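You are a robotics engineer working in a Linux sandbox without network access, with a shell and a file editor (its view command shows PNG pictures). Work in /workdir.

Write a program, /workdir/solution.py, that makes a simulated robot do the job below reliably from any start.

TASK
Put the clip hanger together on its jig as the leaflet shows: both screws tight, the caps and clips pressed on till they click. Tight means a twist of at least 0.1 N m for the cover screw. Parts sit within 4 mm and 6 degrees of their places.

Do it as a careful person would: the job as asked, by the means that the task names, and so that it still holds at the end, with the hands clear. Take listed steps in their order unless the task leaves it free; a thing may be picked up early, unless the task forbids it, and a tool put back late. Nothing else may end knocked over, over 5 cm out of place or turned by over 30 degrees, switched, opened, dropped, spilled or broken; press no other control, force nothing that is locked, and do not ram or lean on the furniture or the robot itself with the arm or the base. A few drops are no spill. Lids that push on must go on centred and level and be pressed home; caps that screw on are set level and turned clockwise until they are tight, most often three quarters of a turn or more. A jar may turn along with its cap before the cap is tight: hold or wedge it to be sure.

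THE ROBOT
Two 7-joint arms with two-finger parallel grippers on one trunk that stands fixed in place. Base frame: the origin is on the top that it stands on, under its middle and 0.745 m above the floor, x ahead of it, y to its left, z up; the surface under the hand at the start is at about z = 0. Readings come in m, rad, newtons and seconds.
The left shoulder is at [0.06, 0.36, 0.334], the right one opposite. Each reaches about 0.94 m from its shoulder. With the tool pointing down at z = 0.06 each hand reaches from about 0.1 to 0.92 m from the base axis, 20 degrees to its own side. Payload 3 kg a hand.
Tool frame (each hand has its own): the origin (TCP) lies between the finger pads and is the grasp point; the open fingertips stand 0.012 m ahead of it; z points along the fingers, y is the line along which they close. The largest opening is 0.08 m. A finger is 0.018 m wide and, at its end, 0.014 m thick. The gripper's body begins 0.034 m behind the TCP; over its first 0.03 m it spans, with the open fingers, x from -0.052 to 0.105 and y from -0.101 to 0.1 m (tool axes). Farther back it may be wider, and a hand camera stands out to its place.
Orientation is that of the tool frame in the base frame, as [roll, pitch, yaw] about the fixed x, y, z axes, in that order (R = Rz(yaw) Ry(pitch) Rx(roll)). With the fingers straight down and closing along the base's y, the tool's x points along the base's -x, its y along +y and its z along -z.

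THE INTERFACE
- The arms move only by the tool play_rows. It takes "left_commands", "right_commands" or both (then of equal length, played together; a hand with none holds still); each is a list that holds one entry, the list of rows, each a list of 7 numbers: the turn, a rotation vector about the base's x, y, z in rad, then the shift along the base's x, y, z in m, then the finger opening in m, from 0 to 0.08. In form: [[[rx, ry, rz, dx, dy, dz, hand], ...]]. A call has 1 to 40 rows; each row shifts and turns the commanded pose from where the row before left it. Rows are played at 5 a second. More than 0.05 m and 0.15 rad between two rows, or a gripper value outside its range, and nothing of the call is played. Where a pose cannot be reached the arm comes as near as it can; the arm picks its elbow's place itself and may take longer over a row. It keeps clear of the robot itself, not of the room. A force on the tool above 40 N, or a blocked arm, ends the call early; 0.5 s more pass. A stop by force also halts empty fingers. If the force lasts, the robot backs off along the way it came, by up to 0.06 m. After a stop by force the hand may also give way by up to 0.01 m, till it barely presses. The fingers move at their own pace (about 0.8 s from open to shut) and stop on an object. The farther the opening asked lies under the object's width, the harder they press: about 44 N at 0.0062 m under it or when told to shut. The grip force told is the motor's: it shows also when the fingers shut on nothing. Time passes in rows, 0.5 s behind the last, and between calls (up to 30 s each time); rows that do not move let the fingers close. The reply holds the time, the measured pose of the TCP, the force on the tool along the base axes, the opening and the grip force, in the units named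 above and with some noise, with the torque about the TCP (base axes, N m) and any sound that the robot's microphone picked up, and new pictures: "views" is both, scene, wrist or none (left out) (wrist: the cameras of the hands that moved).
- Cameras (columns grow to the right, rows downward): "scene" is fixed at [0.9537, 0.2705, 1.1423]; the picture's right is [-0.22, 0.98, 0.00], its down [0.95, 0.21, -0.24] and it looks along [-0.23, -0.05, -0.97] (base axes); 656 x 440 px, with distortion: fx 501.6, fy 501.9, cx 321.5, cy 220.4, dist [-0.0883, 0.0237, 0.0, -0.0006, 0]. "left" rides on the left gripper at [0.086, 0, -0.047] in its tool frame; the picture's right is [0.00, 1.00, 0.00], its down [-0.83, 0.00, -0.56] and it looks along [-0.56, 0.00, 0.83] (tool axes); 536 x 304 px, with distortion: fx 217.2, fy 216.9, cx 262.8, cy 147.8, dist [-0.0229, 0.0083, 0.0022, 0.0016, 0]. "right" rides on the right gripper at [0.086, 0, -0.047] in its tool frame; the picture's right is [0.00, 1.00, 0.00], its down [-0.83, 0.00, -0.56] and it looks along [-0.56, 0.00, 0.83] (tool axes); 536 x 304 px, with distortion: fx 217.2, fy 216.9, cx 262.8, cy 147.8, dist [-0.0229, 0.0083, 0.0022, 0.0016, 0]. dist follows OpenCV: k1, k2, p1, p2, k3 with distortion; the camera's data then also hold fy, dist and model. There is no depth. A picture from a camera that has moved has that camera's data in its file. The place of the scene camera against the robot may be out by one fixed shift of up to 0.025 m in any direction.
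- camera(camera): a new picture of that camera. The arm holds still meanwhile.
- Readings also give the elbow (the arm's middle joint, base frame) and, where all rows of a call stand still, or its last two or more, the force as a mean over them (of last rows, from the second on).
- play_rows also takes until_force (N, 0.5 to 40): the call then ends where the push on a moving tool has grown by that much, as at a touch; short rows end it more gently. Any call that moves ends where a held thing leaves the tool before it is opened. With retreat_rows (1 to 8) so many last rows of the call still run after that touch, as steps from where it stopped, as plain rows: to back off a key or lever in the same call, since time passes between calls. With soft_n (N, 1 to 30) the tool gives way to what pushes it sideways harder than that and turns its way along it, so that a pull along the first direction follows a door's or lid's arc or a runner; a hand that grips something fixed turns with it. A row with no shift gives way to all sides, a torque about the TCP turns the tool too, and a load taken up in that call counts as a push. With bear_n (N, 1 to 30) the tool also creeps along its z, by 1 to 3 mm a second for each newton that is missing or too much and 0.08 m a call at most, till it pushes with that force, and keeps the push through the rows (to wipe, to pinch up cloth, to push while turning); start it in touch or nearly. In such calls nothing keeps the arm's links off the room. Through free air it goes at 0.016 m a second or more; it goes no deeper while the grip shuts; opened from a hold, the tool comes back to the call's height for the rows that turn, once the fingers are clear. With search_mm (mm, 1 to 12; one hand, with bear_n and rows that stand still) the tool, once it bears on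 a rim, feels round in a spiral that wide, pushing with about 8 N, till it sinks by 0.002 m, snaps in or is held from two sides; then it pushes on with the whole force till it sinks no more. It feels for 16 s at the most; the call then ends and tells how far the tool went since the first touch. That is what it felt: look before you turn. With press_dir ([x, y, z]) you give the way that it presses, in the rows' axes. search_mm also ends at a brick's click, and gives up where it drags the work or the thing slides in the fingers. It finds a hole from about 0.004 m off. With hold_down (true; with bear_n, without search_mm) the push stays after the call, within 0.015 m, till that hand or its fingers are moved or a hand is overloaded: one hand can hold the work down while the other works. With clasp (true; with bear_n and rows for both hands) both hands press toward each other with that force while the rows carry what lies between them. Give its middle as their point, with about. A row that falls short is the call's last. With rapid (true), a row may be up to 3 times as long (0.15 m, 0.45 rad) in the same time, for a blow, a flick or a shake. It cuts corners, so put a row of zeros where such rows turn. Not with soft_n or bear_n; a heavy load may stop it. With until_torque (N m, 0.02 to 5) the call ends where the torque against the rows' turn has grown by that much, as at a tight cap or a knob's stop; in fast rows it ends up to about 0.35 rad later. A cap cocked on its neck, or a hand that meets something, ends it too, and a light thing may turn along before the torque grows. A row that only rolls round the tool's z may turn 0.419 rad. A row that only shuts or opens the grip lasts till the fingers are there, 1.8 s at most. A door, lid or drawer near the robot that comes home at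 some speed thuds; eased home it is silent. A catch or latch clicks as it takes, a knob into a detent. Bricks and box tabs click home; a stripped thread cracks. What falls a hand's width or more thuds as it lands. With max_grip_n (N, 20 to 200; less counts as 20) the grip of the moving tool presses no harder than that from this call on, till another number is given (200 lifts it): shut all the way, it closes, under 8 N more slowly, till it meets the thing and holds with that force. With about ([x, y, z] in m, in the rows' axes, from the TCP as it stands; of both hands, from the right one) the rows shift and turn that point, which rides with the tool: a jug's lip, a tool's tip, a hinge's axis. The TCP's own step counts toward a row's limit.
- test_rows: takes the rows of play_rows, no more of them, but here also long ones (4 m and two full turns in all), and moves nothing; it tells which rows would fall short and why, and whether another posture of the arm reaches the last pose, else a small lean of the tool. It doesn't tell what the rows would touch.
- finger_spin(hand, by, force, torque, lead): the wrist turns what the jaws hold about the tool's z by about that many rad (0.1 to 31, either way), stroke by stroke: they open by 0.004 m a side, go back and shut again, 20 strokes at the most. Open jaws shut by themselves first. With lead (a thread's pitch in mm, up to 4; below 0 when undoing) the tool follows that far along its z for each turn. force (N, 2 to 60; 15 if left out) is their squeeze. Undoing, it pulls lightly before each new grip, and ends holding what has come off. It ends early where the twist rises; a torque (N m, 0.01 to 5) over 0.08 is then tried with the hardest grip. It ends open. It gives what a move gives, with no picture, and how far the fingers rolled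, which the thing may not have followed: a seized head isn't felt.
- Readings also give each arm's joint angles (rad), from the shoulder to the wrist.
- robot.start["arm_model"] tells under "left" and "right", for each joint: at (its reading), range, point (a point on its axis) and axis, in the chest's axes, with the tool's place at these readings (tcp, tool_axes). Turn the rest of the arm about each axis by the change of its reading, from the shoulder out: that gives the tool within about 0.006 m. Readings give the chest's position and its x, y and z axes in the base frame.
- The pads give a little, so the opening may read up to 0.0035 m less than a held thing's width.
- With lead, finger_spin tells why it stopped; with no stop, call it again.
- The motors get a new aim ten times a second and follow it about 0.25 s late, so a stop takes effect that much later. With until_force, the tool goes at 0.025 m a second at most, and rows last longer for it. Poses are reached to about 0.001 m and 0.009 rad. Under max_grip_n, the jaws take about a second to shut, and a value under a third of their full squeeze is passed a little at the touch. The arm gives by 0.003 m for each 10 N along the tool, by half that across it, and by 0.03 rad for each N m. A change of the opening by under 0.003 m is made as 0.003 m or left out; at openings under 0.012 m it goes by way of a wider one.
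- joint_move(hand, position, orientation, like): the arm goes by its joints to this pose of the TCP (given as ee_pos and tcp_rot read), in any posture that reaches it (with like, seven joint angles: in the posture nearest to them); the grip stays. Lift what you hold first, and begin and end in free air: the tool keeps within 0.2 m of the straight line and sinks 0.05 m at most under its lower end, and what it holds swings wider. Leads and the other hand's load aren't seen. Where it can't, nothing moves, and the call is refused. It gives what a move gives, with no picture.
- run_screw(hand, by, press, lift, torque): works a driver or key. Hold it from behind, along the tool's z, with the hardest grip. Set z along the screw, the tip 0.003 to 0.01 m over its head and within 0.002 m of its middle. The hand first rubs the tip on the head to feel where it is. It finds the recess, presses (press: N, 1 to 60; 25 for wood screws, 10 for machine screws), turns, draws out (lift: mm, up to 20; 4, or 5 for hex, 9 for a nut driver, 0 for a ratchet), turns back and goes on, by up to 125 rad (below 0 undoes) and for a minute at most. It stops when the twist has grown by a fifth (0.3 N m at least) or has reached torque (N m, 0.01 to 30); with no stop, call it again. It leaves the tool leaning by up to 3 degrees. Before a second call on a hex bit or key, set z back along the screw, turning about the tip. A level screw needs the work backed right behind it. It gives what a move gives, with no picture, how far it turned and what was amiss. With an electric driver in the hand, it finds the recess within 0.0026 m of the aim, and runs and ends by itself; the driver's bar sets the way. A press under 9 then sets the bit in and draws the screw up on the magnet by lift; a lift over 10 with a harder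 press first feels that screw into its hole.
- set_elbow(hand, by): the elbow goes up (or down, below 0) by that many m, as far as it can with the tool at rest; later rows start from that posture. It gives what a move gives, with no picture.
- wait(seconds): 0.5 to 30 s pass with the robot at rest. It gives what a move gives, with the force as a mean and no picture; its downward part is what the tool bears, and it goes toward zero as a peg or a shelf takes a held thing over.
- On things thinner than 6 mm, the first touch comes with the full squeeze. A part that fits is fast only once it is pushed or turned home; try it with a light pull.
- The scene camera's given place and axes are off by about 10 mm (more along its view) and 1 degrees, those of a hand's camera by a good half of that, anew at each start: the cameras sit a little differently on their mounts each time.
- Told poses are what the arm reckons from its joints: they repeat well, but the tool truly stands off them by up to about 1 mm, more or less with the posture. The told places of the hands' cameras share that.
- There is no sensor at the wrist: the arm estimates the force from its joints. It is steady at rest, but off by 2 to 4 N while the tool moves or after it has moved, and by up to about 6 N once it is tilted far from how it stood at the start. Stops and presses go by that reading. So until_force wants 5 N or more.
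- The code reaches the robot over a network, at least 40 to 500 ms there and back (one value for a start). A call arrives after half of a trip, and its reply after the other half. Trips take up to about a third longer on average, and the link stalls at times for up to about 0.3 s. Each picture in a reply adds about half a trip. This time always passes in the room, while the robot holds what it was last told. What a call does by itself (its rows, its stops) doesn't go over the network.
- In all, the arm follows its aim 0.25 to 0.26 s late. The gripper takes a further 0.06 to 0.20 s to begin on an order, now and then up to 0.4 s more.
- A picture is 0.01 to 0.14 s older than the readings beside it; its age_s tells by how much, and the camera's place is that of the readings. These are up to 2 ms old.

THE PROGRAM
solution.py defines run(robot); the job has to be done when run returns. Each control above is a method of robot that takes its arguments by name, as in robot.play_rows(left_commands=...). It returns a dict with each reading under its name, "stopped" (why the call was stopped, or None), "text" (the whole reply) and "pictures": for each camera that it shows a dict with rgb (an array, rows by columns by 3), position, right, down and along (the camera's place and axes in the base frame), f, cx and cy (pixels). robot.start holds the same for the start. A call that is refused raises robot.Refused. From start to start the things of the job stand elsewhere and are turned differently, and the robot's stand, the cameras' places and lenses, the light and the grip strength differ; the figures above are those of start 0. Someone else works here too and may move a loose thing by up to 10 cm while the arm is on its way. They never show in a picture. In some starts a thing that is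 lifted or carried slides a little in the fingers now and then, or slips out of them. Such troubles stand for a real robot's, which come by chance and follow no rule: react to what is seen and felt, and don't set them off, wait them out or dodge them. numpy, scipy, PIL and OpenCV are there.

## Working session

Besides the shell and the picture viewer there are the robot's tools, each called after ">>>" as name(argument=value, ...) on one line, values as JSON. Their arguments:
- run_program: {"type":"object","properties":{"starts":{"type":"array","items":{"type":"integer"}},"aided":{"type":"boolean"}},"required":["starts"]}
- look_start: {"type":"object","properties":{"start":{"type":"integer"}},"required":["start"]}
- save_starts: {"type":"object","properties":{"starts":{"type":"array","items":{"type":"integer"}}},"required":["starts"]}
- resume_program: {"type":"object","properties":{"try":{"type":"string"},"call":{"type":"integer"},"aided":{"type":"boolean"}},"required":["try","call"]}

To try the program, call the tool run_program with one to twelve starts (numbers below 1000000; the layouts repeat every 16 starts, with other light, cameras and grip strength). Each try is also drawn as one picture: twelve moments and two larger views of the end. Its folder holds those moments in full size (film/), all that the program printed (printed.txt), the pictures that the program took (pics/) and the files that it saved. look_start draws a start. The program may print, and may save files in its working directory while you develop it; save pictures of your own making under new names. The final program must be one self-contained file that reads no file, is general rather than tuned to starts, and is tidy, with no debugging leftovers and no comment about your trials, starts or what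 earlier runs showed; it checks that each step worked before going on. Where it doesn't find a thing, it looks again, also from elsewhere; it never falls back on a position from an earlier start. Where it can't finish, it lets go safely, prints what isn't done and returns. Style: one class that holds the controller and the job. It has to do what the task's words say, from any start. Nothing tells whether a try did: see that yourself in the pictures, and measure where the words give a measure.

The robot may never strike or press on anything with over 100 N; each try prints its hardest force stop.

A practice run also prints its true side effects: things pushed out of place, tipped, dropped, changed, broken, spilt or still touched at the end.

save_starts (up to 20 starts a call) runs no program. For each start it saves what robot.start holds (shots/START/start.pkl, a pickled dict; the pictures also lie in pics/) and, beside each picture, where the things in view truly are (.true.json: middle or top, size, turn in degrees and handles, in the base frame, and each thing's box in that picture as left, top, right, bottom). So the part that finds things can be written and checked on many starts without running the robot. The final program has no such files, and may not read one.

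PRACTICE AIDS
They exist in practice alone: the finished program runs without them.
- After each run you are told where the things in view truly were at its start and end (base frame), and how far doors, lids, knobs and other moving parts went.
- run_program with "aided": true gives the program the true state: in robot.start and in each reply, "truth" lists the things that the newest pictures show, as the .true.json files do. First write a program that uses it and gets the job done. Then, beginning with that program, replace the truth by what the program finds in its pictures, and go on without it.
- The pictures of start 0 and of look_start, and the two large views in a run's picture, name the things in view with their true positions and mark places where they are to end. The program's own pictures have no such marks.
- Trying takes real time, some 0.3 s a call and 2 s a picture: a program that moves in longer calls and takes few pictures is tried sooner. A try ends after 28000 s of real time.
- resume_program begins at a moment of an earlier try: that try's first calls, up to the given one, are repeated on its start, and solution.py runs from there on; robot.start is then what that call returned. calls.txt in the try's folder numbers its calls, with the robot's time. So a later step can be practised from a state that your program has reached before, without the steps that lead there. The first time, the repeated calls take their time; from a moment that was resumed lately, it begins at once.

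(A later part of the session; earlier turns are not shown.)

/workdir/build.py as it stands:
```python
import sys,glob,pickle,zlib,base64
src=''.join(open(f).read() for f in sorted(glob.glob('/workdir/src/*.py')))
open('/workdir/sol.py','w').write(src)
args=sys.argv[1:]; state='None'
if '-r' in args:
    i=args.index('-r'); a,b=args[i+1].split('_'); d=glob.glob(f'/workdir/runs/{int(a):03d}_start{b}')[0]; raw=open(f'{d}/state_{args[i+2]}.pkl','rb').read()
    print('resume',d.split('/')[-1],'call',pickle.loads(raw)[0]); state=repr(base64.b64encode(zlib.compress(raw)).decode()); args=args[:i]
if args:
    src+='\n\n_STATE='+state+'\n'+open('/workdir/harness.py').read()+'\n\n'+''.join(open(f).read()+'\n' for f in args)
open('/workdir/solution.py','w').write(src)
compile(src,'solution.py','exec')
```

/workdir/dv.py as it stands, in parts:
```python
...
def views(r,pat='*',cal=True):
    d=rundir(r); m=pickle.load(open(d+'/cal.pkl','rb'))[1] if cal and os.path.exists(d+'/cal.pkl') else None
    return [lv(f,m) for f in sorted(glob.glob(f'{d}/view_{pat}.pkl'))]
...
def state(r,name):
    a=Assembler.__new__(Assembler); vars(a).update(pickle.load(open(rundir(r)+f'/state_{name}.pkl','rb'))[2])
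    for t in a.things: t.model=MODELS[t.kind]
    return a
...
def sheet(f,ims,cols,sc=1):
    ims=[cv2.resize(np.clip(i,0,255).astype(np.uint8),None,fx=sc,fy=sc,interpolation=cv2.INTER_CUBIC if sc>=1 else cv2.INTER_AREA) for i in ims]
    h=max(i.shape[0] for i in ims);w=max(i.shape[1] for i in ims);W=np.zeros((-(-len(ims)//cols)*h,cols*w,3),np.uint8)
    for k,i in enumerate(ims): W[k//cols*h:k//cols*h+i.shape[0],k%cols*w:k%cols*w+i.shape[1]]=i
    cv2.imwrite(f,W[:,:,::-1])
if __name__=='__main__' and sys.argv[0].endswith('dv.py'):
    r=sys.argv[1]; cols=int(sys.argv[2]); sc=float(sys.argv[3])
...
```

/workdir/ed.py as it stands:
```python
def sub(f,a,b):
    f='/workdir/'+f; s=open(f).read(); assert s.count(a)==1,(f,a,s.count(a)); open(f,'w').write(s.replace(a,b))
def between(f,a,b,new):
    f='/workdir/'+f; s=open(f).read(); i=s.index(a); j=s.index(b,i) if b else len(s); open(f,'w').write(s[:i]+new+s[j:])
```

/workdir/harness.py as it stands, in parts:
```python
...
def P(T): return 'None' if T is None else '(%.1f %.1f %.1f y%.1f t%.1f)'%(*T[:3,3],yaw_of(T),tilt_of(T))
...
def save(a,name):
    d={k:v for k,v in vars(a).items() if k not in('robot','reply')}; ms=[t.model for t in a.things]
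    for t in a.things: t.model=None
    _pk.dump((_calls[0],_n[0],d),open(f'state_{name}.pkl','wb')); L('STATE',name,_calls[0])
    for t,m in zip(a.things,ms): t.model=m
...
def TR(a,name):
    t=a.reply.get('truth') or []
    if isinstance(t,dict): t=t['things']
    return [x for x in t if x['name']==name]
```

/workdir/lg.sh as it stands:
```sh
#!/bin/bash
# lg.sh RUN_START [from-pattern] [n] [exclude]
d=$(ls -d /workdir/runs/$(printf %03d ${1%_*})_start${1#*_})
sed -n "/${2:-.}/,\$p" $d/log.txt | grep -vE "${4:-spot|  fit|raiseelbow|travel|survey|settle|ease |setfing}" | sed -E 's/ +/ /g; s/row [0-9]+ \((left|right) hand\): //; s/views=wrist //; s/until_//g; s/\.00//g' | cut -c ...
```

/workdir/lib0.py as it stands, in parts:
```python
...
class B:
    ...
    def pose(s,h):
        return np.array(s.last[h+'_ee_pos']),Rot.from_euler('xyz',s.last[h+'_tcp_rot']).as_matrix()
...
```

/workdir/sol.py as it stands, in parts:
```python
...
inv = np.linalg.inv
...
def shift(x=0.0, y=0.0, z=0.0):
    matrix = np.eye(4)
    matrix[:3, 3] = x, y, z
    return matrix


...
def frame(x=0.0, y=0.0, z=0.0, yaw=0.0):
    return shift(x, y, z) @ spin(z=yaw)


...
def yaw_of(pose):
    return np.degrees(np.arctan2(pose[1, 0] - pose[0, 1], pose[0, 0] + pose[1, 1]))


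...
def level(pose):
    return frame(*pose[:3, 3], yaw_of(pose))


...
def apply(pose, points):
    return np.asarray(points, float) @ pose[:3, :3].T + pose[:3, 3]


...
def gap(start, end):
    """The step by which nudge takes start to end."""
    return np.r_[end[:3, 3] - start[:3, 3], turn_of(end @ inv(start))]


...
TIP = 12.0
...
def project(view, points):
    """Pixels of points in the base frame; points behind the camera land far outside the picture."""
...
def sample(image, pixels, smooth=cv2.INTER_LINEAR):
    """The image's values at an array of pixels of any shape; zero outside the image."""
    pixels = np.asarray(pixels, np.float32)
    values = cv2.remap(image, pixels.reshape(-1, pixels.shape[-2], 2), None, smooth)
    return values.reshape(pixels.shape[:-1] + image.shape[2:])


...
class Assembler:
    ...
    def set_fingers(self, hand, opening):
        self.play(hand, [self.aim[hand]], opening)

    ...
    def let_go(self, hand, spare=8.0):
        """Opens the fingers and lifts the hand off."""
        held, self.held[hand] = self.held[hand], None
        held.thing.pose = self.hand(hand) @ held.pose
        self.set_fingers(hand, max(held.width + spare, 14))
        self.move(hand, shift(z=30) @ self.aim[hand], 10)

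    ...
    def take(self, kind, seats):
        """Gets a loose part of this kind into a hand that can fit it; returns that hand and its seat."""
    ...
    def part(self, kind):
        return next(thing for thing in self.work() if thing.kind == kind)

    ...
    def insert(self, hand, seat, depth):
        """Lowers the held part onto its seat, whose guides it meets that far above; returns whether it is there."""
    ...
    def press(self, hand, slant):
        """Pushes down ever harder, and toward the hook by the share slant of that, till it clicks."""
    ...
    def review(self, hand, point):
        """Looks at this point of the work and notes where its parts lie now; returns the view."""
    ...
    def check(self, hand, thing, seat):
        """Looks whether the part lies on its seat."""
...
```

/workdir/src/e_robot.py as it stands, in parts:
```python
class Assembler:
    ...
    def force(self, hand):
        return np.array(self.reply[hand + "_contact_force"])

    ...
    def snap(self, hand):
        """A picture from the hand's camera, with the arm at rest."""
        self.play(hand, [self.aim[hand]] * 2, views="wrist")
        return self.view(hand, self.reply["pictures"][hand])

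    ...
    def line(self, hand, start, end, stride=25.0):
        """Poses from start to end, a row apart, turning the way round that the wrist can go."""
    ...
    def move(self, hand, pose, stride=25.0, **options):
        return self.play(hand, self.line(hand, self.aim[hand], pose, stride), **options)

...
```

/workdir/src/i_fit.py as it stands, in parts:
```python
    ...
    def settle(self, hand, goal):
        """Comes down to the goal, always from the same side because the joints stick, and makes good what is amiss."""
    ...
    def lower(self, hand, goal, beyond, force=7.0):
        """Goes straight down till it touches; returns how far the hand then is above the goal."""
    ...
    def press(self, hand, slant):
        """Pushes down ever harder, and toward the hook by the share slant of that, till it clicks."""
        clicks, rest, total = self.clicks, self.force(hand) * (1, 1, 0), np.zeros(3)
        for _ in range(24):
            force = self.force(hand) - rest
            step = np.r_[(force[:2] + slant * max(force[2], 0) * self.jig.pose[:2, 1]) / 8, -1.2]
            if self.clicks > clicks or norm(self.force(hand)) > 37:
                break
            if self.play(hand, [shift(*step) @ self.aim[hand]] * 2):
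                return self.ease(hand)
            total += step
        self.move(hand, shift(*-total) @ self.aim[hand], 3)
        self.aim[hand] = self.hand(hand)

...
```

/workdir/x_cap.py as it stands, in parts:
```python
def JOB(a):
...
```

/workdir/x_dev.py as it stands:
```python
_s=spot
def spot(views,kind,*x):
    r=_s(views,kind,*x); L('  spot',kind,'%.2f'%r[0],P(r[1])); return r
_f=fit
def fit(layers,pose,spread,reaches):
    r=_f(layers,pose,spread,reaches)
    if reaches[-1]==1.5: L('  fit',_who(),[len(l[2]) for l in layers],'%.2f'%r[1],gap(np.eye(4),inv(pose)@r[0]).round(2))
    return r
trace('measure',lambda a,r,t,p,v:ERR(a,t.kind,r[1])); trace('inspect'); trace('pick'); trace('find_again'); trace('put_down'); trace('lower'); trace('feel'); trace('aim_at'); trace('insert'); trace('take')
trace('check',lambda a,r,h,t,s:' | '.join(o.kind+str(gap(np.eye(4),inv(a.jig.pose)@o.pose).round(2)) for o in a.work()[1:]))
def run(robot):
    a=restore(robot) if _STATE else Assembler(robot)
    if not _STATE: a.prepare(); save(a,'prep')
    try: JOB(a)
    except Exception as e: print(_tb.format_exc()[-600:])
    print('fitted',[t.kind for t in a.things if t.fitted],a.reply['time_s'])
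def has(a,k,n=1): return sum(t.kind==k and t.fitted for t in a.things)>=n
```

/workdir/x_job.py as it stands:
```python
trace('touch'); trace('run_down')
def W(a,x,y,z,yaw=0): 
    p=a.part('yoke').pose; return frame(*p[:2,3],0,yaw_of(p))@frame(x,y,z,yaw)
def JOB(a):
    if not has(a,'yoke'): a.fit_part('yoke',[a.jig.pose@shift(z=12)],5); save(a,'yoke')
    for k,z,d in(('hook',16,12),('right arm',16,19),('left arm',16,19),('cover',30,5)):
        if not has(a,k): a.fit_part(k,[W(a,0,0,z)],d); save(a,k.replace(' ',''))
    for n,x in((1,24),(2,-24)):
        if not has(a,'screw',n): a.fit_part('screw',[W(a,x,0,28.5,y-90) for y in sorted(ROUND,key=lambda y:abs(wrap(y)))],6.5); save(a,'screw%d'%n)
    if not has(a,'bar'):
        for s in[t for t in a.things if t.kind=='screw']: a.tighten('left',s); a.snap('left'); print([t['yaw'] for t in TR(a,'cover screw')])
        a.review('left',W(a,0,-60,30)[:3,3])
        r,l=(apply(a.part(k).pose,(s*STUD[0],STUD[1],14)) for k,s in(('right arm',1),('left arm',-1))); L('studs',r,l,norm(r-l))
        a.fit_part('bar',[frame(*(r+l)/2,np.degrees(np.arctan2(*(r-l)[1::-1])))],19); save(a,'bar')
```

```bash
cd /workdir && ./lg.sh 29_0 . 200 | grep -E 'press|lower|feel|aim_at|check|take|put_down|STATE' | cut -c1-130 | head -50
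```

```text
take cap [(724.2 335.7 42.0 y0.0 t0.0) (724.2 335.7 42.0 y30.0 t0.0) (724.2 335.7 42.0 y-30.0 t0.0) (724.2 335.7 42.0 y60.0 t0.0) 
aim_at left (724.2 335.7 42.0 y0.0 t0.0) -> (723.8 336.1 59.0 y-0.3 t0.5) 
aim_at left (724.2 335.7 42.0 y0.0 t0.0) -> (724.1 334.8 58.5 y-0.4 t0.8) 
 #488 1538s lower l f=7 (724.7 334.4 66.1 y-0.3 t1.2) w15.0 F [-1. 0. 0.] TOUCH 
lower left (724.1 334.8 58.5 y-0.4 t0.8) 4 -> 7.56 
 #490 1543s feel l bear_n=10 search_=3 press_d=[0 0 -1] (723.9 336.4 60.7 y-0.4 t1.4) w14.9 F [-1. -1. 2.] SANK {'the left tool we
feel left (724.1 334.8 58.5 y-0.4 t0.8) -> 2.16 
 #491 1551s feel l bear_n=10 search_=3 press_d=[0 0 -1] (722.1 336.2 60.4 y-0.0 t2.2) w14.9 F [0. 0. 1.] SANK {'the left tool went
feel left (724.1 334.8 58.5 y-0.4 t0.8) -> 1.86 
 #492 1552s press l (722.2 336.2 60.3 y-0.0 t2.2) w14.9 F [0. 0. 3.] 
 #493 1553s press l (722.4 336.2 60.3 y-0.0 t2.2) w14.9 F [-1. -0. 5.] 
 #494 1554s press l (722.6 336.3 60.2 y-0.0 t2.3) w14.9 F [-2. 0. 7.] 
 #495 1555s press l (722.8 336.2 60.1 y0.0 t2.4) w14.9 F [-1. 0. 10.] 
 #496 1556s press l (722.9 336.1 60.0 y0.0 t2.4) w14.9 F [-2. 0. 12.] 
 #497 1557s press l (723.0 336.1 60.0 y0.0 t2.4) w14.9 F [-3. 0. 14.] 
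 #498 1558s press l (723.0 336.1 60.0 y-0.0 t2.6) w14.9 F [-1. 1. 15.] 
 #499 1559s press l (723.1 336.1 59.9 y-0.0 t2.6) w14.9 F [-2. 1. 17.] 
 #500 1560s press l (723.1 336.1 59.9 y0.0 t2.8) w14.9 F [-2. -1. 20.] 
 #501 1561s press l (723.1 336.1 59.8 y0.0 t2.8) w14.9 F [-3. -0. 22.] 
 #502 1562s press l (723.1 336.1 59.8 y-0.0 t3.0) w14.9 F [-1. -0. 23.] 
 #503 1563s press l (723.1 336.8 58.8 y-0.0 t3.0) w14.9 F [-2. 0. 24.] {'heard': 'snap'}
 #504 1565s press l (722.3 337.0 59.1 y0.1 t2.2) w14.9 F [ 1. 2. -0.] 
check left cap(723.6 337.8 42.0 y-0.0 t0.0) (724.2 335.7 42.0 y0.0 t0.0) -> True yoke[-0.27 0.41 12.21 0.09 0.09 -0.03] | cover[-0
take cap [(725.4 6.5 42.0 y0.0 t0.0) (725.4 6.5 42.0 y30.0 t0.0) (725.4 6.5 42.0 y-30.0 t0.0) (725.4 6.5 42.0 y60.0 t0.0) (725.4 6
aim_at right (725.4 6.5 42.0 y0.0 t0.0) -> (725.1 4.9 59.1 y-0.2 t0.4) 
aim_at right (725.4 6.5 42.0 y0.0 t0.0) -> (724.2 5.1 59.1 y0.3 t0.3) 
 #523 1616s lower r f=7 (724.6 4.2 61.0 y0.2 t0.2) w15.1 F [2. 1. 1.] TOUCH 
lower right (724.2 5.1 59.1 y0.3 t0.3) 4 -> 1.93 
 #525 1618s press r (724.5 4.4 61.0 y0.2 t0.3) w15.1 F [4. 0. 1.] 
 #526 1619s press r (724.7 4.7 60.9 y0.2 t0.2) w15.1 F [ 1. -2. 4.] 
 #527 1620s press r (724.6 4.7 60.9 y0.2 t0.3) w15.1 F [ 3. -0. 5.] 
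 #528 1622s press r (724.6 4.8 60.5 y0.2 t0.2) w15.1 F [-1. -2. 8.] 
 #529 1622s press r (724.6 4.8 60.5 y0.2 t0.4) w15.1 F [-0. -2. 10.] 
 #530 1624s press r (724.7 4.9 60.5 y0.2 t0.4) w15.1 F [-1. -2. 12.] 
 #531 1625s press r (724.7 4.9 60.5 y0.2 t0.5) w15.1 F [ 0. -2. 13.] 
 #532 1626s press r (724.7 5.0 60.4 y0.2 t0.5) w15.1 F [-0. -2. 15.] 
 #533 1627s press r (724.8 5.1 60.4 y0.2 t0.6) w15.1 F [-1. -3. 16.] 
 #534 1628s press r (724.8 5.1 60.4 y0.2 t0.7) w15.1 F [ 0. -2. 17.] 
 #535 1629s press r (724.8 5.1 60.3 y0.3 t0.7) w15.1 F [-2. -2. 20.] 
 #536 1630s press r (724.8 5.1 60.3 y0.2 t1.0) w15.1 F [ 1. -1. 22.] 
 #537 1631s press r (724.8 5.2 60.3 y0.2 t1.0) w15.1 F [-0. -2. 23.] 
 #538 1632s press r (724.8 5.2 60.2 y0.2 t1.0) w15.1 F [-1. -2. 25.] 
 #539 1633s press r (725.0 5.0 59.6 y0.3 t1.1) w15.1 F [ 2. -1. 25.] {'heard': 'snap'}
 #540 1635s press r (724.1 4.2 59.6 y0.2 t0.3) w15.1 F [ 3. -0. -1.] 
check right cap(724.4 5.7 42.0 y0.0 t0.0) (725.4 6.5 42.0 y0.0 t0.0) -> True yoke[-0.27 0.41 12.21 0.09 0.09 -0.03] | cover[ 1.03 
STATE caps 545
STATE caps2 554
```

```bash
cd /workdir && cat > t12.py <<'EOF'
exec(open('dv.py').read().split("if __name__")[0])
ims=[]
a=state('29_0','caps2'); t=min((t for t in a.things if t.kind=='clip'),key=lambda t:t.pose[1,3])
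for v in views('29_0','*JOB*',cal=False)[-2:]:
    eye=apply(inv(t.pose),v.pose[:3,3]); print(eye); s=np.sign(eye[0])
    g=np.array([[(s*12,y,z) for y in np.arange(-45,25,.1)] for z in np.arange(30,-5,-.1)])
    im=np.clip(sample(v.rgb,project(v,apply(t.pose,g)),cv2.INTER_CUBIC)*1.5,0,255).astype(np.uint8).copy()
    for y in range(-40,21,5): cv2.line(im,((y+45)*10,330),((y+45)*10,349),(255,0,255)); cv2.putText(im,str(y),((y+45)*10-10,325),0,.4,(255,0,255))
    for z in range(0,15,2): cv2.line(im,(0,(30-z)*10),(20,(30-z)*10),(255,0,255))
    ims.append(im)
sheet('v/a.png',ims,2)
EOF
python3 t12.py
```

```text
[-39.11392526  68.13014654  58.982839  ]
[ 85.80463809 -13.96152148  58.28085535]
```

View /workdir/v/a.png

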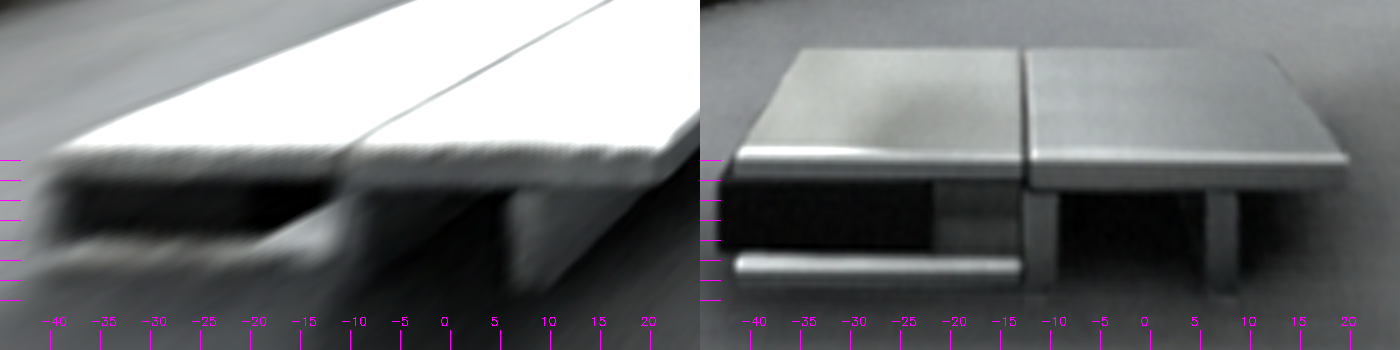

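```bash
cd /workdir
cat > x_cap.py <<'EOF'
def JOB(a):
    for s in(1,-1):
        a.review('left',W(a,0,-60,30)[:3,3])
        seats=[level(a.part('bar').pose)@shift(s*85,-27,2)]
        hand,seat=a.take('clip',seats); t=a.held[hand].thing; save(a,'clipheld%d'%s)
        ok=a.insert(hand,seat,10); a.snap(hand); a.press(hand,0.3); a.snap(hand); a.let_go(hand); print(ok,a.clicks,a.check(hand,t,seat),TR(a,'trouser clip'))
    save(a,'clips')
EOF
python3 build.py x_dev.py x_job.py x_cap.py -r 29_0 caps
```

```text
resume 029_start0 call 545
```

>>> resume_program(try="029_start0", call=545, aided=true)

```text
start 0: the program ran to its end; ended at 1822 s after 103 calls; force stops 0; side effects: none; picture: runs/030_start0/film.png
truly, at the start (base frame, m): pinned yoke middle [0.85, -0.16, 0.012], turned 89.0 degrees; brass hook middle [0.473, -0.292, 0.005], turned 87.0 degrees; left hanger arm middle [0.822, 0.209, 0.017], turned 59.0 degrees; right hanger arm middle [0.734, 0.422, 0.017], turned 21.0 degrees; yoke cover middle [0.585, -0.165, 0.021], turned 180.0 degrees; cranked trouser bar middle [0.671, 0.536, 0.008], turned 180.0 degrees; cover screw middle [0.725, -0.075, 0.004], turned -48.0 degrees; cover screw middle [0.707, -0.266, 0.012], turned 18.0 degrees; domed cap middle [0.462, -0.112, 0.008], turned -164.0 degrees; trouser clip middle [0.632, 0.637, 0.007], turned 163.0 degrees; domed cap middle [0.505, 0.186, 0.008], turned -133.0 degrees; trouser clip middle [0.475, 0.336, 0.007], turned -39.0 degrees; fittings board middle [0.667, -0.205, 0.009], turned 90.0 degrees; stubby screwdriver middle [0.501, 0.636, 0.052], turned -77.0 degrees; leaflet middle [0.307, 0.21, 0.133], turned 95.0 degrees; screwdriver stand middle [0.5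, 0.638, 0.019], turned 106.0 degrees
truly, at the end (base frame, m): pinned yoke middle [0.665, 0.17, 0.024], turned 90.0 degrees; brass hook middle [0.62, 0.17, 0.023], turned 90.0 degrees; left hanger arm middle [0.694, 0.074, 0.033], turned 90.0 degrees; right hanger arm middle [0.694, 0.267, 0.033], turned 90.0 degrees; yoke cover middle [0.665, 0.171, 0.033], turned -90.0 degrees; cranked trouser bar middle [0.738, 0.171, 0.038], turned 90.0 degrees; cover screw middle [0.665, 0.146, 0.032], turned 156.0 degrees; cover screw middle [0.665, 0.194, 0.032], turned 105.0 degrees; domed cap middle [0.726, 0.005, 0.05], turned -56.0 degrees; trouser clip middle [0.764, 0.086, 0.039], turned 90.0 degrees; domed cap middle [0.726, 0.336, 0.05], turned -33.0 degrees; trouser clip middle [0.764, 0.256, 0.039], turned 89.0 degrees; fittings board middle [0.667, -0.205, 0.009], turned 90.0 degrees; leaflet middle [0.307, 0.21, 0.133], turned 95.0 degrees
True 3 True [{'name': 'trouser clip', 'centre': [0.632, 0.637, 0.007], 'size': [0.024, 0.064, 0.014], 'yaw': 163.0, 'tilt': 0, 'foot_top_z': [0.0, 0.014]}, {'name': 'trouser clip', 'centre': [0.763, 0.255, 0.039], 'size': [0.024, 0.064, 0.014], 'yaw': 89.0, 'tilt': 1, 'foot_top_z': [0.031, 0.046]}]
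True 4 True [{'name': 'trouser clip', 'centre': [0.764, 0.086, 0.039], 'size': [0.024, 0.064, 0.014], 'yaw': 90.0, 'tilt': 1, 'foot_top_z': [0.031, 0.046]}, {'name': 'trouser clip', 'centre': [0.764, 0.256, 0.039], 'size': [0.024, 0.064, 0.014], 'yaw': 89.0, 'tilt': 1, 'foot_top_z': [0.031, 0.046]}]
fitted ['yoke', 'cover', 'right arm', 'left arm', 'bar', 'hook', 'cap', 'cap', 'clip', 'clip', 'screw', 'screw'] 1822.0
```

```bash
cd /workdir && ./lg.sh 30_0 . 200 | grep -E 'press|lower|feel|aim_at|check|^pick|put_down|STATE' | cut -c1-130 | head -64
```

```text
pick left clip(482.2 345.8 0.0 y-38.5 t0.0) {pose=(-2.8 -10.0 18.4 y0.0 t10.0) width=61.50 opening=75.50 play=2 suits=False cost=1
put_down left (479.6 340.0 0.0 y-30.0 t0.0) -> None 
pick left clip(479.8 340.1 0.0 y-30.2 t0.0) {pose=(0.0 -10.0 17.0 y180.0 t0.0) width=61.50 opening=75.50 play=2 suits=True cost=0.
STATE clipheld1 568
aim_at left (752.1 256.2 32.3 y89.6 t0.0) -> (763.4 257.9 48.8 y-90.6 t0.4) 
aim_at left (752.1 256.2 32.3 y89.6 t0.0) -> (762.4 257.0 48.6 y-90.4 t0.5) 
 #576 1713s lower l f=7 (763.1 256.6 49.4 y-90.3 t0.2) w62.8 F [-1. -0. 2.] TOUCH 
lower left (762.4 257.0 48.6 y-90.4 t0.5) 4 -> 0.76 
 #579 1716s press l (762.1 256.6 49.3 y-90.3 t0.2) w62.8 F [ 0. -1. 2.] 
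 #580 1717s press l (762.3 256.6 49.2 y-90.3 t0.2) w62.8 F [-0. -1. 4.] 
 #581 1718s press l (762.1 256.5 49.2 y-90.3 t0.2) w62.8 F [ 0. -1. 6.] 
 #582 1719s press l (762.0 256.7 49.2 y-90.3 t0.2) w62.8 F [ 1. -2. 7.] 
 #583 1720s press l (762.2 256.7 49.1 y-90.3 t0.2) w62.8 F [-0. -1. 9.] 
 #584 1721s press l (762.8 256.4 48.9 y-90.3 t0.2) w62.8 F [-1. -1. 11.] 
 #585 1722s press l (762.7 256.5 48.9 y-90.3 t0.3) w62.8 F [ 1. -1. 12.] 
 #586 1723s press l (762.8 256.6 48.8 y-90.3 t0.4) w62.8 F [-0. -1. 15.] 
 #587 1724s press l (762.6 256.6 48.8 y-90.3 t0.4) w62.8 F [ 0. -1. 17.] 
 #588 1725s press l (762.6 256.5 48.7 y-90.3 t0.4) w62.8 F [ 0. -1. 18.] 
 #589 1726s press l (762.4 256.3 48.3 y-90.3 t0.5) w62.7 F [ 2. -1. 19.] 
 #590 1728s press l (762.4 256.2 47.8 y-90.3 t0.6) w62.5 F [ 1. -1. 21.] 
 #591 1728s press l (762.0 256.4 47.5 y-90.3 t0.8) w62.5 F [ 5. -1. 21.] 
 #592 1730s press l (762.0 256.4 47.5 y-90.3 t0.8) w62.5 F [ 4. -1. 22.] 
 #593 1731s press l (761.9 256.5 47.1 y-90.5 t1.2) w62.5 F [ 4. -2. 23.] 
 #594 1732s press l (761.9 256.5 47.1 y-90.6 t1.3) w62.5 F [ 3. -1. 24.] 
 #595 1733s press l (761.9 256.5 47.0 y-90.6 t1.3) w62.5 F [ 2. -0. 26.] 
 #596 1734s press l (762.2 256.5 45.8 y-90.6 t1.4) w62.5 F [ 6. -1. 28.] {'heard': 'snap'}
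 #597 1736s press l (761.8 256.7 46.6 y-90.5 t1.1) w62.5 F [ 0. -1. -4.] 
check left clip(751.5 257.1 32.3 y89.6 t0.0) (752.1 256.2 32.3 y89.6 t0.0) -> True yoke[-0.27 0.41 12.21 0.09 0.09 -0.03] | cover[
pick left clip(627.8 627.8 0.0 y163.1 t0.0) {pose=(0.6 -10.0 19.4 y180.0 t20.0) width=61.50 opening=75.50 play=2 suits=False cost=
put_down left (629.4 542.7 0.0 y150.0 t0.0) -> None 
pick left clip(629.5 542.1 0.0 y149.6 t0.0) {pose=(0.0 -10.0 17.0 y180.0 t0.0) width=61.50 opening=75.50 play=2 suits=True cost=0.
STATE clipheld-1 625
aim_at left (751.3 86.9 32.3 y90.1 t0.0) -> (762.1 86.9 48.3 y-89.8 t0.6) 
aim_at left (751.3 86.9 32.3 y90.1 t0.0) -> (762.7 88.1 48.3 y-89.3 t0.4) 
 #632 1802s lower l f=7 (763.3 87.4 49.3 y-89.3 t0.2) w62.8 F [-1. -1. 2.] TOUCH 
lower left (762.7 88.1 48.3 y-89.3 t0.4) 4 -> 0.97 
 #635 1804s press l (762.5 87.2 49.4 y-89.3 t0.2) w62.8 F [-0. 0. 1.] 
 #636 1806s press l (762.7 87.2 49.2 y-89.4 t0.2) w62.8 F [-1. 0. 4.] 
 #637 1807s press l (762.8 87.2 49.2 y-89.4 t0.2) w62.8 F [-1. 0. 4.] 
 #638 1808s press l (762.6 87.4 49.0 y-89.4 t0.3) w62.8 F [-0. -0. 7.] 
 #639 1809s press l (763.0 87.3 48.9 y-89.4 t0.2) w62.8 F [-4. 2. 9.] 
 #640 1810s press l (763.1 87.6 48.8 y-89.4 t0.3) w62.8 F [-2. -1. 10.] 
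 #641 1811s press l (762.9 87.5 48.8 y-89.3 t0.4) w62.8 F [ 0. -1. 12.] 
 #642 1812s press l (762.8 87.2 48.0 y-89.3 t0.2) w62.8 F [ 1. 0. 11.] {'heard': 'snap'}
 #643 1813s press l (762.8 87.6 48.5 y-89.4 t0.2) w62.8 F [-1. -1. -2.] 
check left clip(752.1 87.4 32.3 y90.5 t0.0) (751.3 86.9 32.3 y90.1 t0.0) -> True yoke[-0.27 0.41 12.21 0.09 0.09 -0.03] | cover[ 0
STATE clips 648
```

```bash
cd /workdir && cat > x_cap.py <<'EOF'
def JOB(a):
    hand='left'; a.aim[hand]=a.hand(hand)
    _p=a.play
    def play(h,poses,*x,**k):
        r=_p(h,poses,*x,views='wrist',**k); print(P(a.hand(h)),a.force(h),a.reply.get('heard'),[(n[:5],round(t['centre'][2]*1000),t['tilt']) for n in('yoke cover','cranked trouser bar','trouser clip') for t in TR(a,n) if t['centre'][2]>.02]); return r
    a.play=play
    a.press(hand,0.3)
EOF
python3 build.py x_dev.py x_job.py x_cap.py -r 30_0 clipheld1
```

```text
resume 030_start0 call 568
```

>>> resume_program(try="030_start0", call=578, aided=true)

```text
start 0: the program ran to its end; ended at 1738 s after 19 calls; force stops 0; side effects: hg clip1 is still touched; picture: runs/031_start0/film.png
truly, at the start (base frame, m): pinned yoke middle [0.85, -0.16, 0.012], turned 89.0 degrees; brass hook middle [0.473, -0.292, 0.005], turned 87.0 degrees; left hanger arm middle [0.822, 0.209, 0.017], turned 59.0 degrees; right hanger arm middle [0.734, 0.422, 0.017], turned 21.0 degrees; yoke cover middle [0.585, -0.165, 0.021], turned 180.0 degrees; cranked trouser bar middle [0.671, 0.536, 0.008], turned 180.0 degrees; cover screw middle [0.725, -0.075, 0.004], turned -48.0 degrees; cover screw middle [0.707, -0.266, 0.012], turned 18.0 degrees; domed cap middle [0.462, -0.112, 0.008], turned -164.0 degrees; trouser clip middle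 [0.632, 0.637, 0.007], turned 163.0 degrees; domed cap middle [0.505, 0.186, 0.008], turned -133.0 degrees; trouser clip middle [0.475, 0.336, 0.007], turned -39.0 degrees; fittings board middle [0.667, -0.205, 0.009], turned 90.0 degrees; stubby screwdriver middle [0.501, 0.636, 0.052], turned -77.0 degrees; leaflet middle [0.307, 0.21, 0.133], turned 95.0 degrees; screwdriver stand middle [0.5, 0.638, 0.019], turned 106.0 degrees
truly, at the end (base frame, m): pinned yoke middle [0.665, 0.17, 0.025], turned 90.0 degrees; brass hook middle [0.62, 0.17, 0.025], turned 90.0 degrees; left hanger arm middle [0.693, 0.074, 0.033], turned 90.0 degrees; right hanger arm middle [0.693, 0.267, 0.035], turned 90.0 degrees; yoke cover middle [0.664, 0.171, 0.034], turned -90.0 degrees; cranked trouser bar middle [0.737, 0.17, 0.039], turned 90.0 degrees; domed cap middle [0.725, 0.005, 0.051], turned -56.0 degrees; trouser clip middle [0.632, 0.637, 0.007], turned 163.0 degrees; domed cap middle [0.725, 0.336, 0.053], turned -33.0 degrees; trouser clip middle [0.762, 0.255, 0.04], turned 90.0 degrees
(762.1 256.7 49.1 y-90.3 t0.2) [ 0.4 -1.2  2.1] None [('yoke ', 33, 0), ('crank', 38, 1), ('trous', 40, 0)]
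(762.2 256.7 49.0 y-90.3 t0.2) [ 0.  -1.1  4.5] None [('yoke ', 33, 0), ('crank', 38, 1), ('trous', 40, 0)]
(762.1 256.6 49.0 y-90.3 t0.2) [ 0.8 -0.9  5.9] None [('yoke ', 33, 0), ('crank', 38, 1), ('trous', 40, 0)]
(762.1 256.5 48.9 y-90.3 t0.2) [ 0.4 -0.7  7.4] None [('yoke ', 33, 0), ('crank', 38, 1), ('trous', 40, 0)]
(762.1 256.7 48.9 y-90.3 t0.4) [ 0.2 -1.6  9. ] None [('yoke ', 33, 0), ('crank', 38, 1), ('trous', 40, 0)]
(762.4 256.4 48.9 y-90.3 t0.2) [-0.3 -0.7 10.8] None [('yoke ', 33, 0), ('crank', 38, 1), ('trous', 40, 0)]
(762.2 256.5 48.9 y-90.3 t0.4) [ 0.6 -1.3 12.2] None [('yoke ', 33, 0), ('crank', 38, 1), ('trous', 40, 0)]
(762.3 256.6 48.8 y-90.3 t0.4) [ 0.  -1.3 15.4] None [('yoke ', 33, 0), ('crank', 38, 1), ('trous', 40, 0)]
(762.2 256.6 48.8 y-90.3 t0.4) [ 0.8 -0.8 16.6] None [('yoke ', 33, 0), ('crank', 38, 1), ('trous', 40, 0)]
(762.2 256.5 48.7 y-90.3 t0.4) [ 0.4 -0.9 18.1] None [('yoke ', 33, 0), ('crank', 38, 1), ('trous', 40, 0)]
(762.2 256.4 48.3 y-90.3 t0.5) [ 1.9 -0.2 18.8] None [('yoke ', 33, 0), ('crank', 38, 1), ('trous', 40, 1)]
(762.2 256.3 47.8 y-90.3 t0.6) [ 0.4  0.1 20.6] None [('yoke ', 33, 0), ('crank', 38, 1), ('trous', 40, 1)]
(761.9 256.3 47.5 y-90.3 t0.8) [ 3.3 -1.2 21.7] None [('yoke ', 33, 0), ('crank', 38, 1), ('trous', 40, 1)]
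(761.9 256.3 47.5 y-90.3 t0.8) [ 3.3 -1.4 22.1] None [('yoke ', 33, 0), ('crank', 37, 1), ('trous', 39, 1)]
(761.8 256.4 47.1 y-90.5 t1.3) [ 5.7 -0.8 22.4] None [('yoke ', 33, 0), ('crank', 37, 1), ('trous', 39, 1)]
(761.7 256.4 47.1 y-90.6 t1.3) [ 3.7 -1.1 24.7] None [('yoke ', 33, 0), ('crank', 37, 1), ('trous', 39, 2)]
(761.7 256.4 47.0 y-90.6 t1.3) [ 2.8 -0.4 26.5] None [('yoke ', 33, 0), ('crank', 37, 1), ('trous', 39, 2)]
(761.8 256.6 45.8 y-90.6 t1.4) [ 5.  -0.4 27.8] snap [('yoke ', 33, 0), ('crank', 37, 1), ('trous', 38, 1)]
(761.5 256.6 47.8 y-90.4 t1.2) [-0.3 -0.1 -5.7] None [('yoke ', 34, 0), ('crank', 39, 1), ('trous', 40, 1)]
fitted ['yoke', 'cover', 'right arm', 'left arm', 'bar', 'hook', 'cap', 'cap', 'screw', 'screw'] 1737.4
```

```bash
cd /workdir && python3 - <<'EOF'
from ed import *
sub('src/i_fit.py','''        clicks, rest, total = self.clicks, self.force(hand) * (1, 1, 0), np.zeros(3)
''','''        clicks, rest, start, total = self.clicks, self.force(hand) * (1, 1, 0), self.hand(hand), np.zeros(3)
''')
sub('src/i_fit.py','''        self.move(hand, shift(*-total) @ self.aim[hand], 3)
''','''        self.move(hand, shift(*-total) @ shift(z=gap(start, self.hand(hand))[2]) @ self.aim[hand], 3)
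''')
EOF
cat > x_cap.py <<'EOF'
def JOB(a):
    hand='left'; a.aim[hand]=a.hand(hand); t=a.held[hand].thing
    a.let_go(hand,8); a.snap(hand); print(TR(a,'trouser clip'))
    a.set_fingers(hand,0)
    goal=frame(*apply(t.pose,(0,1,14+TIP)),yaw_of(a.hand(hand)))
    a.settle(hand,shift(z=5)@goal); print(a.lower(hand,goal,3))
    _p=a.play
    def play(h,poses,*x,**k):
        r=_p(h,poses,*x,**k); print(P(a.hand(h)),a.force(h),a.reply.get('heard')); return r
    a.play=play
    a.press(hand,0.15); a.play=_p
    a.move(hand,shift(z=30)@a.aim[hand]); a.snap(hand); print(TR(a,'trouser clip'))
EOF
python3 build.py x_dev.py x_job.py x_cap.py -r 30_0 clipheld1
```

```text
resume 030_start0 call 568
```

>>> resume_program(try="030_start0", call=578, aided=true)

```text
start 0: the program ran to its end; ended at 1748 s after 26 calls; force stops 0; side effects: none; picture: runs/032_start0/film.png
truly, at the start (base frame, m): pinned yoke middle [0.85, -0.16, 0.012], turned 89.0 degrees; brass hook middle [0.473, -0.292, 0.005], turned 87.0 degrees; left hanger arm middle [0.822, 0.209, 0.017], turned 59.0 degrees; right hanger arm middle [0.734, 0.422, 0.017], turned 21.0 degrees; yoke cover middle [0.585, -0.165, 0.021], turned 180.0 degrees; cranked trouser bar middle [0.671, 0.536, 0.008], turned 180.0 degrees; cover screw middle [0.725, -0.075, 0.004], turned -48.0 degrees; cover screw middle [0.707, -0.266, 0.012], turned 18.0 degrees; domed cap middle [0.462, -0.112, 0.008], turned -164.0 degrees; trouser clip middle [0.632, 0.637, 0.007], turned 163.0 degrees; domed cap middle [0.505, 0.186, 0.008], turned -133.0 degrees; trouser clip middle [0.475, 0.336, 0.007], turned -39.0 degrees; fittings board middle [0.667, -0.205, 0.009], turned 90.0 degrees; stubby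 screwdriver middle [0.501, 0.636, 0.052], turned -77.0 degrees; leaflet middle [0.307, 0.21, 0.133], turned 95.0 degrees; screwdriver stand middle [0.5, 0.638, 0.019], turned 106.0 degrees
truly, at the end (base frame, m): pinned yoke middle [0.665, 0.17, 0.024], turned 90.0 degrees; brass hook middle [0.62, 0.17, 0.023], turned 90.0 degrees; left hanger arm middle [0.693, 0.074, 0.033], turned 90.0 degrees; right hanger arm middle [0.694, 0.267, 0.033], turned 90.0 degrees; yoke cover middle [0.665, 0.171, 0.033], turned -90.0 degrees; cranked trouser bar middle [0.737, 0.17, 0.038], turned 90.0 degrees; cover screw middle [0.665, 0.146, 0.032], turned 155.0 degrees; cover screw middle [0.665, 0.194, 0.032], turned 105.0 degrees; domed cap middle [0.725, 0.004, 0.05], turned -56.0 degrees; trouser clip middle [0.632, 0.637, 0.007], turned 163.0 degrees; domed cap middle [0.726, 0.336, 0.05], turned -33.0 degrees; trouser clip middle [0.763, 0.255, 0.039], turned 90.0 degrees; leaflet middle [0.307, 0.21, 0.133], turned 95.0 degrees
[{'name': 'trouser clip', 'centre': [0.632, 0.637, 0.007], 'size': [0.024, 0.064, 0.014], 'yaw': 163.0, 'tilt': 0, 'foot_top_z': [0.0, 0.014]}, {'name': 'trouser clip', 'centre': [0.763, 0.255, 0.04], 'size': [0.024, 0.064, 0.014], 'yaw': 90.0, 'tilt': 4, 'foot_top_z': [0.031, 0.049]}]
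-0.0883980225413552
(750.8 255.3 58.6 y-90.3 t0.3) [-1.3  0.1  3. ] None
(750.8 255.3 58.5 y-90.3 t0.3) [-2.1  0.6  5.4] None
(750.6 255.1 58.4 y-90.2 t0.4) [-0.6  0.2  7.3] None
(750.7 255.0 58.4 y-90.2 t0.4) [-0.7  0.1  8.6] None
(750.8 254.9 58.3 y-90.2 t0.4) [-1.6  0.4 10.7] None
(751.0 254.9 58.2 y-90.3 t0.4) [-2.5  0.9 12.6] None
(750.9 254.8 58.2 y-90.2 t0.5) [-1.2  1.1 13.8] None
(751.1 254.9 57.9 y-90.3 t0.6) [-2.2 -0.2 17. ] None
(751.1 254.9 57.8 y-90.3 t0.8) [-0.6 -0.1 18. ] None
(751.1 254.9 57.7 y-90.3 t0.8) [-1.4  0.  19.9] None
(751.2 254.8 57.7 y-90.3 t0.8) [-2.5  0.5 21.8] None
(751.2 254.8 57.6 y-90.3 t0.9) [-1.4  0.5 22.6] None
(751.2 254.7 57.5 y-90.3 t1.0) [-2.1  0.8 24.7] None
(751.4 254.7 57.5 y-90.2 t1.2) [-0.3  0.7 25.2] None
(751.2 255.1 56.9 y-90.2 t0.9) [-0.8  0.6 26.9] snap
(750.7 254.9 57.4 y-90.3 t0.3) [ 0.2 -0.7  1.4] None
[{'name': 'trouser clip', 'centre': [0.632, 0.637, 0.007], 'size': [0.024, 0.064, 0.014], 'yaw': 163.0, 'tilt': 0, 'foot_top_z': [0.0, 0.014]}, {'name': 'trouser clip', 'centre': [0.763, 0.255, 0.039], 'size': [0.024, 0.064, 0.014], 'yaw': 90.0, 'tilt': 1, 'foot_top_z': [0.032, 0.046]}]
fitted ['yoke', 'cover', 'right arm', 'left arm', 'bar', 'hook', 'cap', 'cap', 'screw', 'screw'] 1747.7
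```

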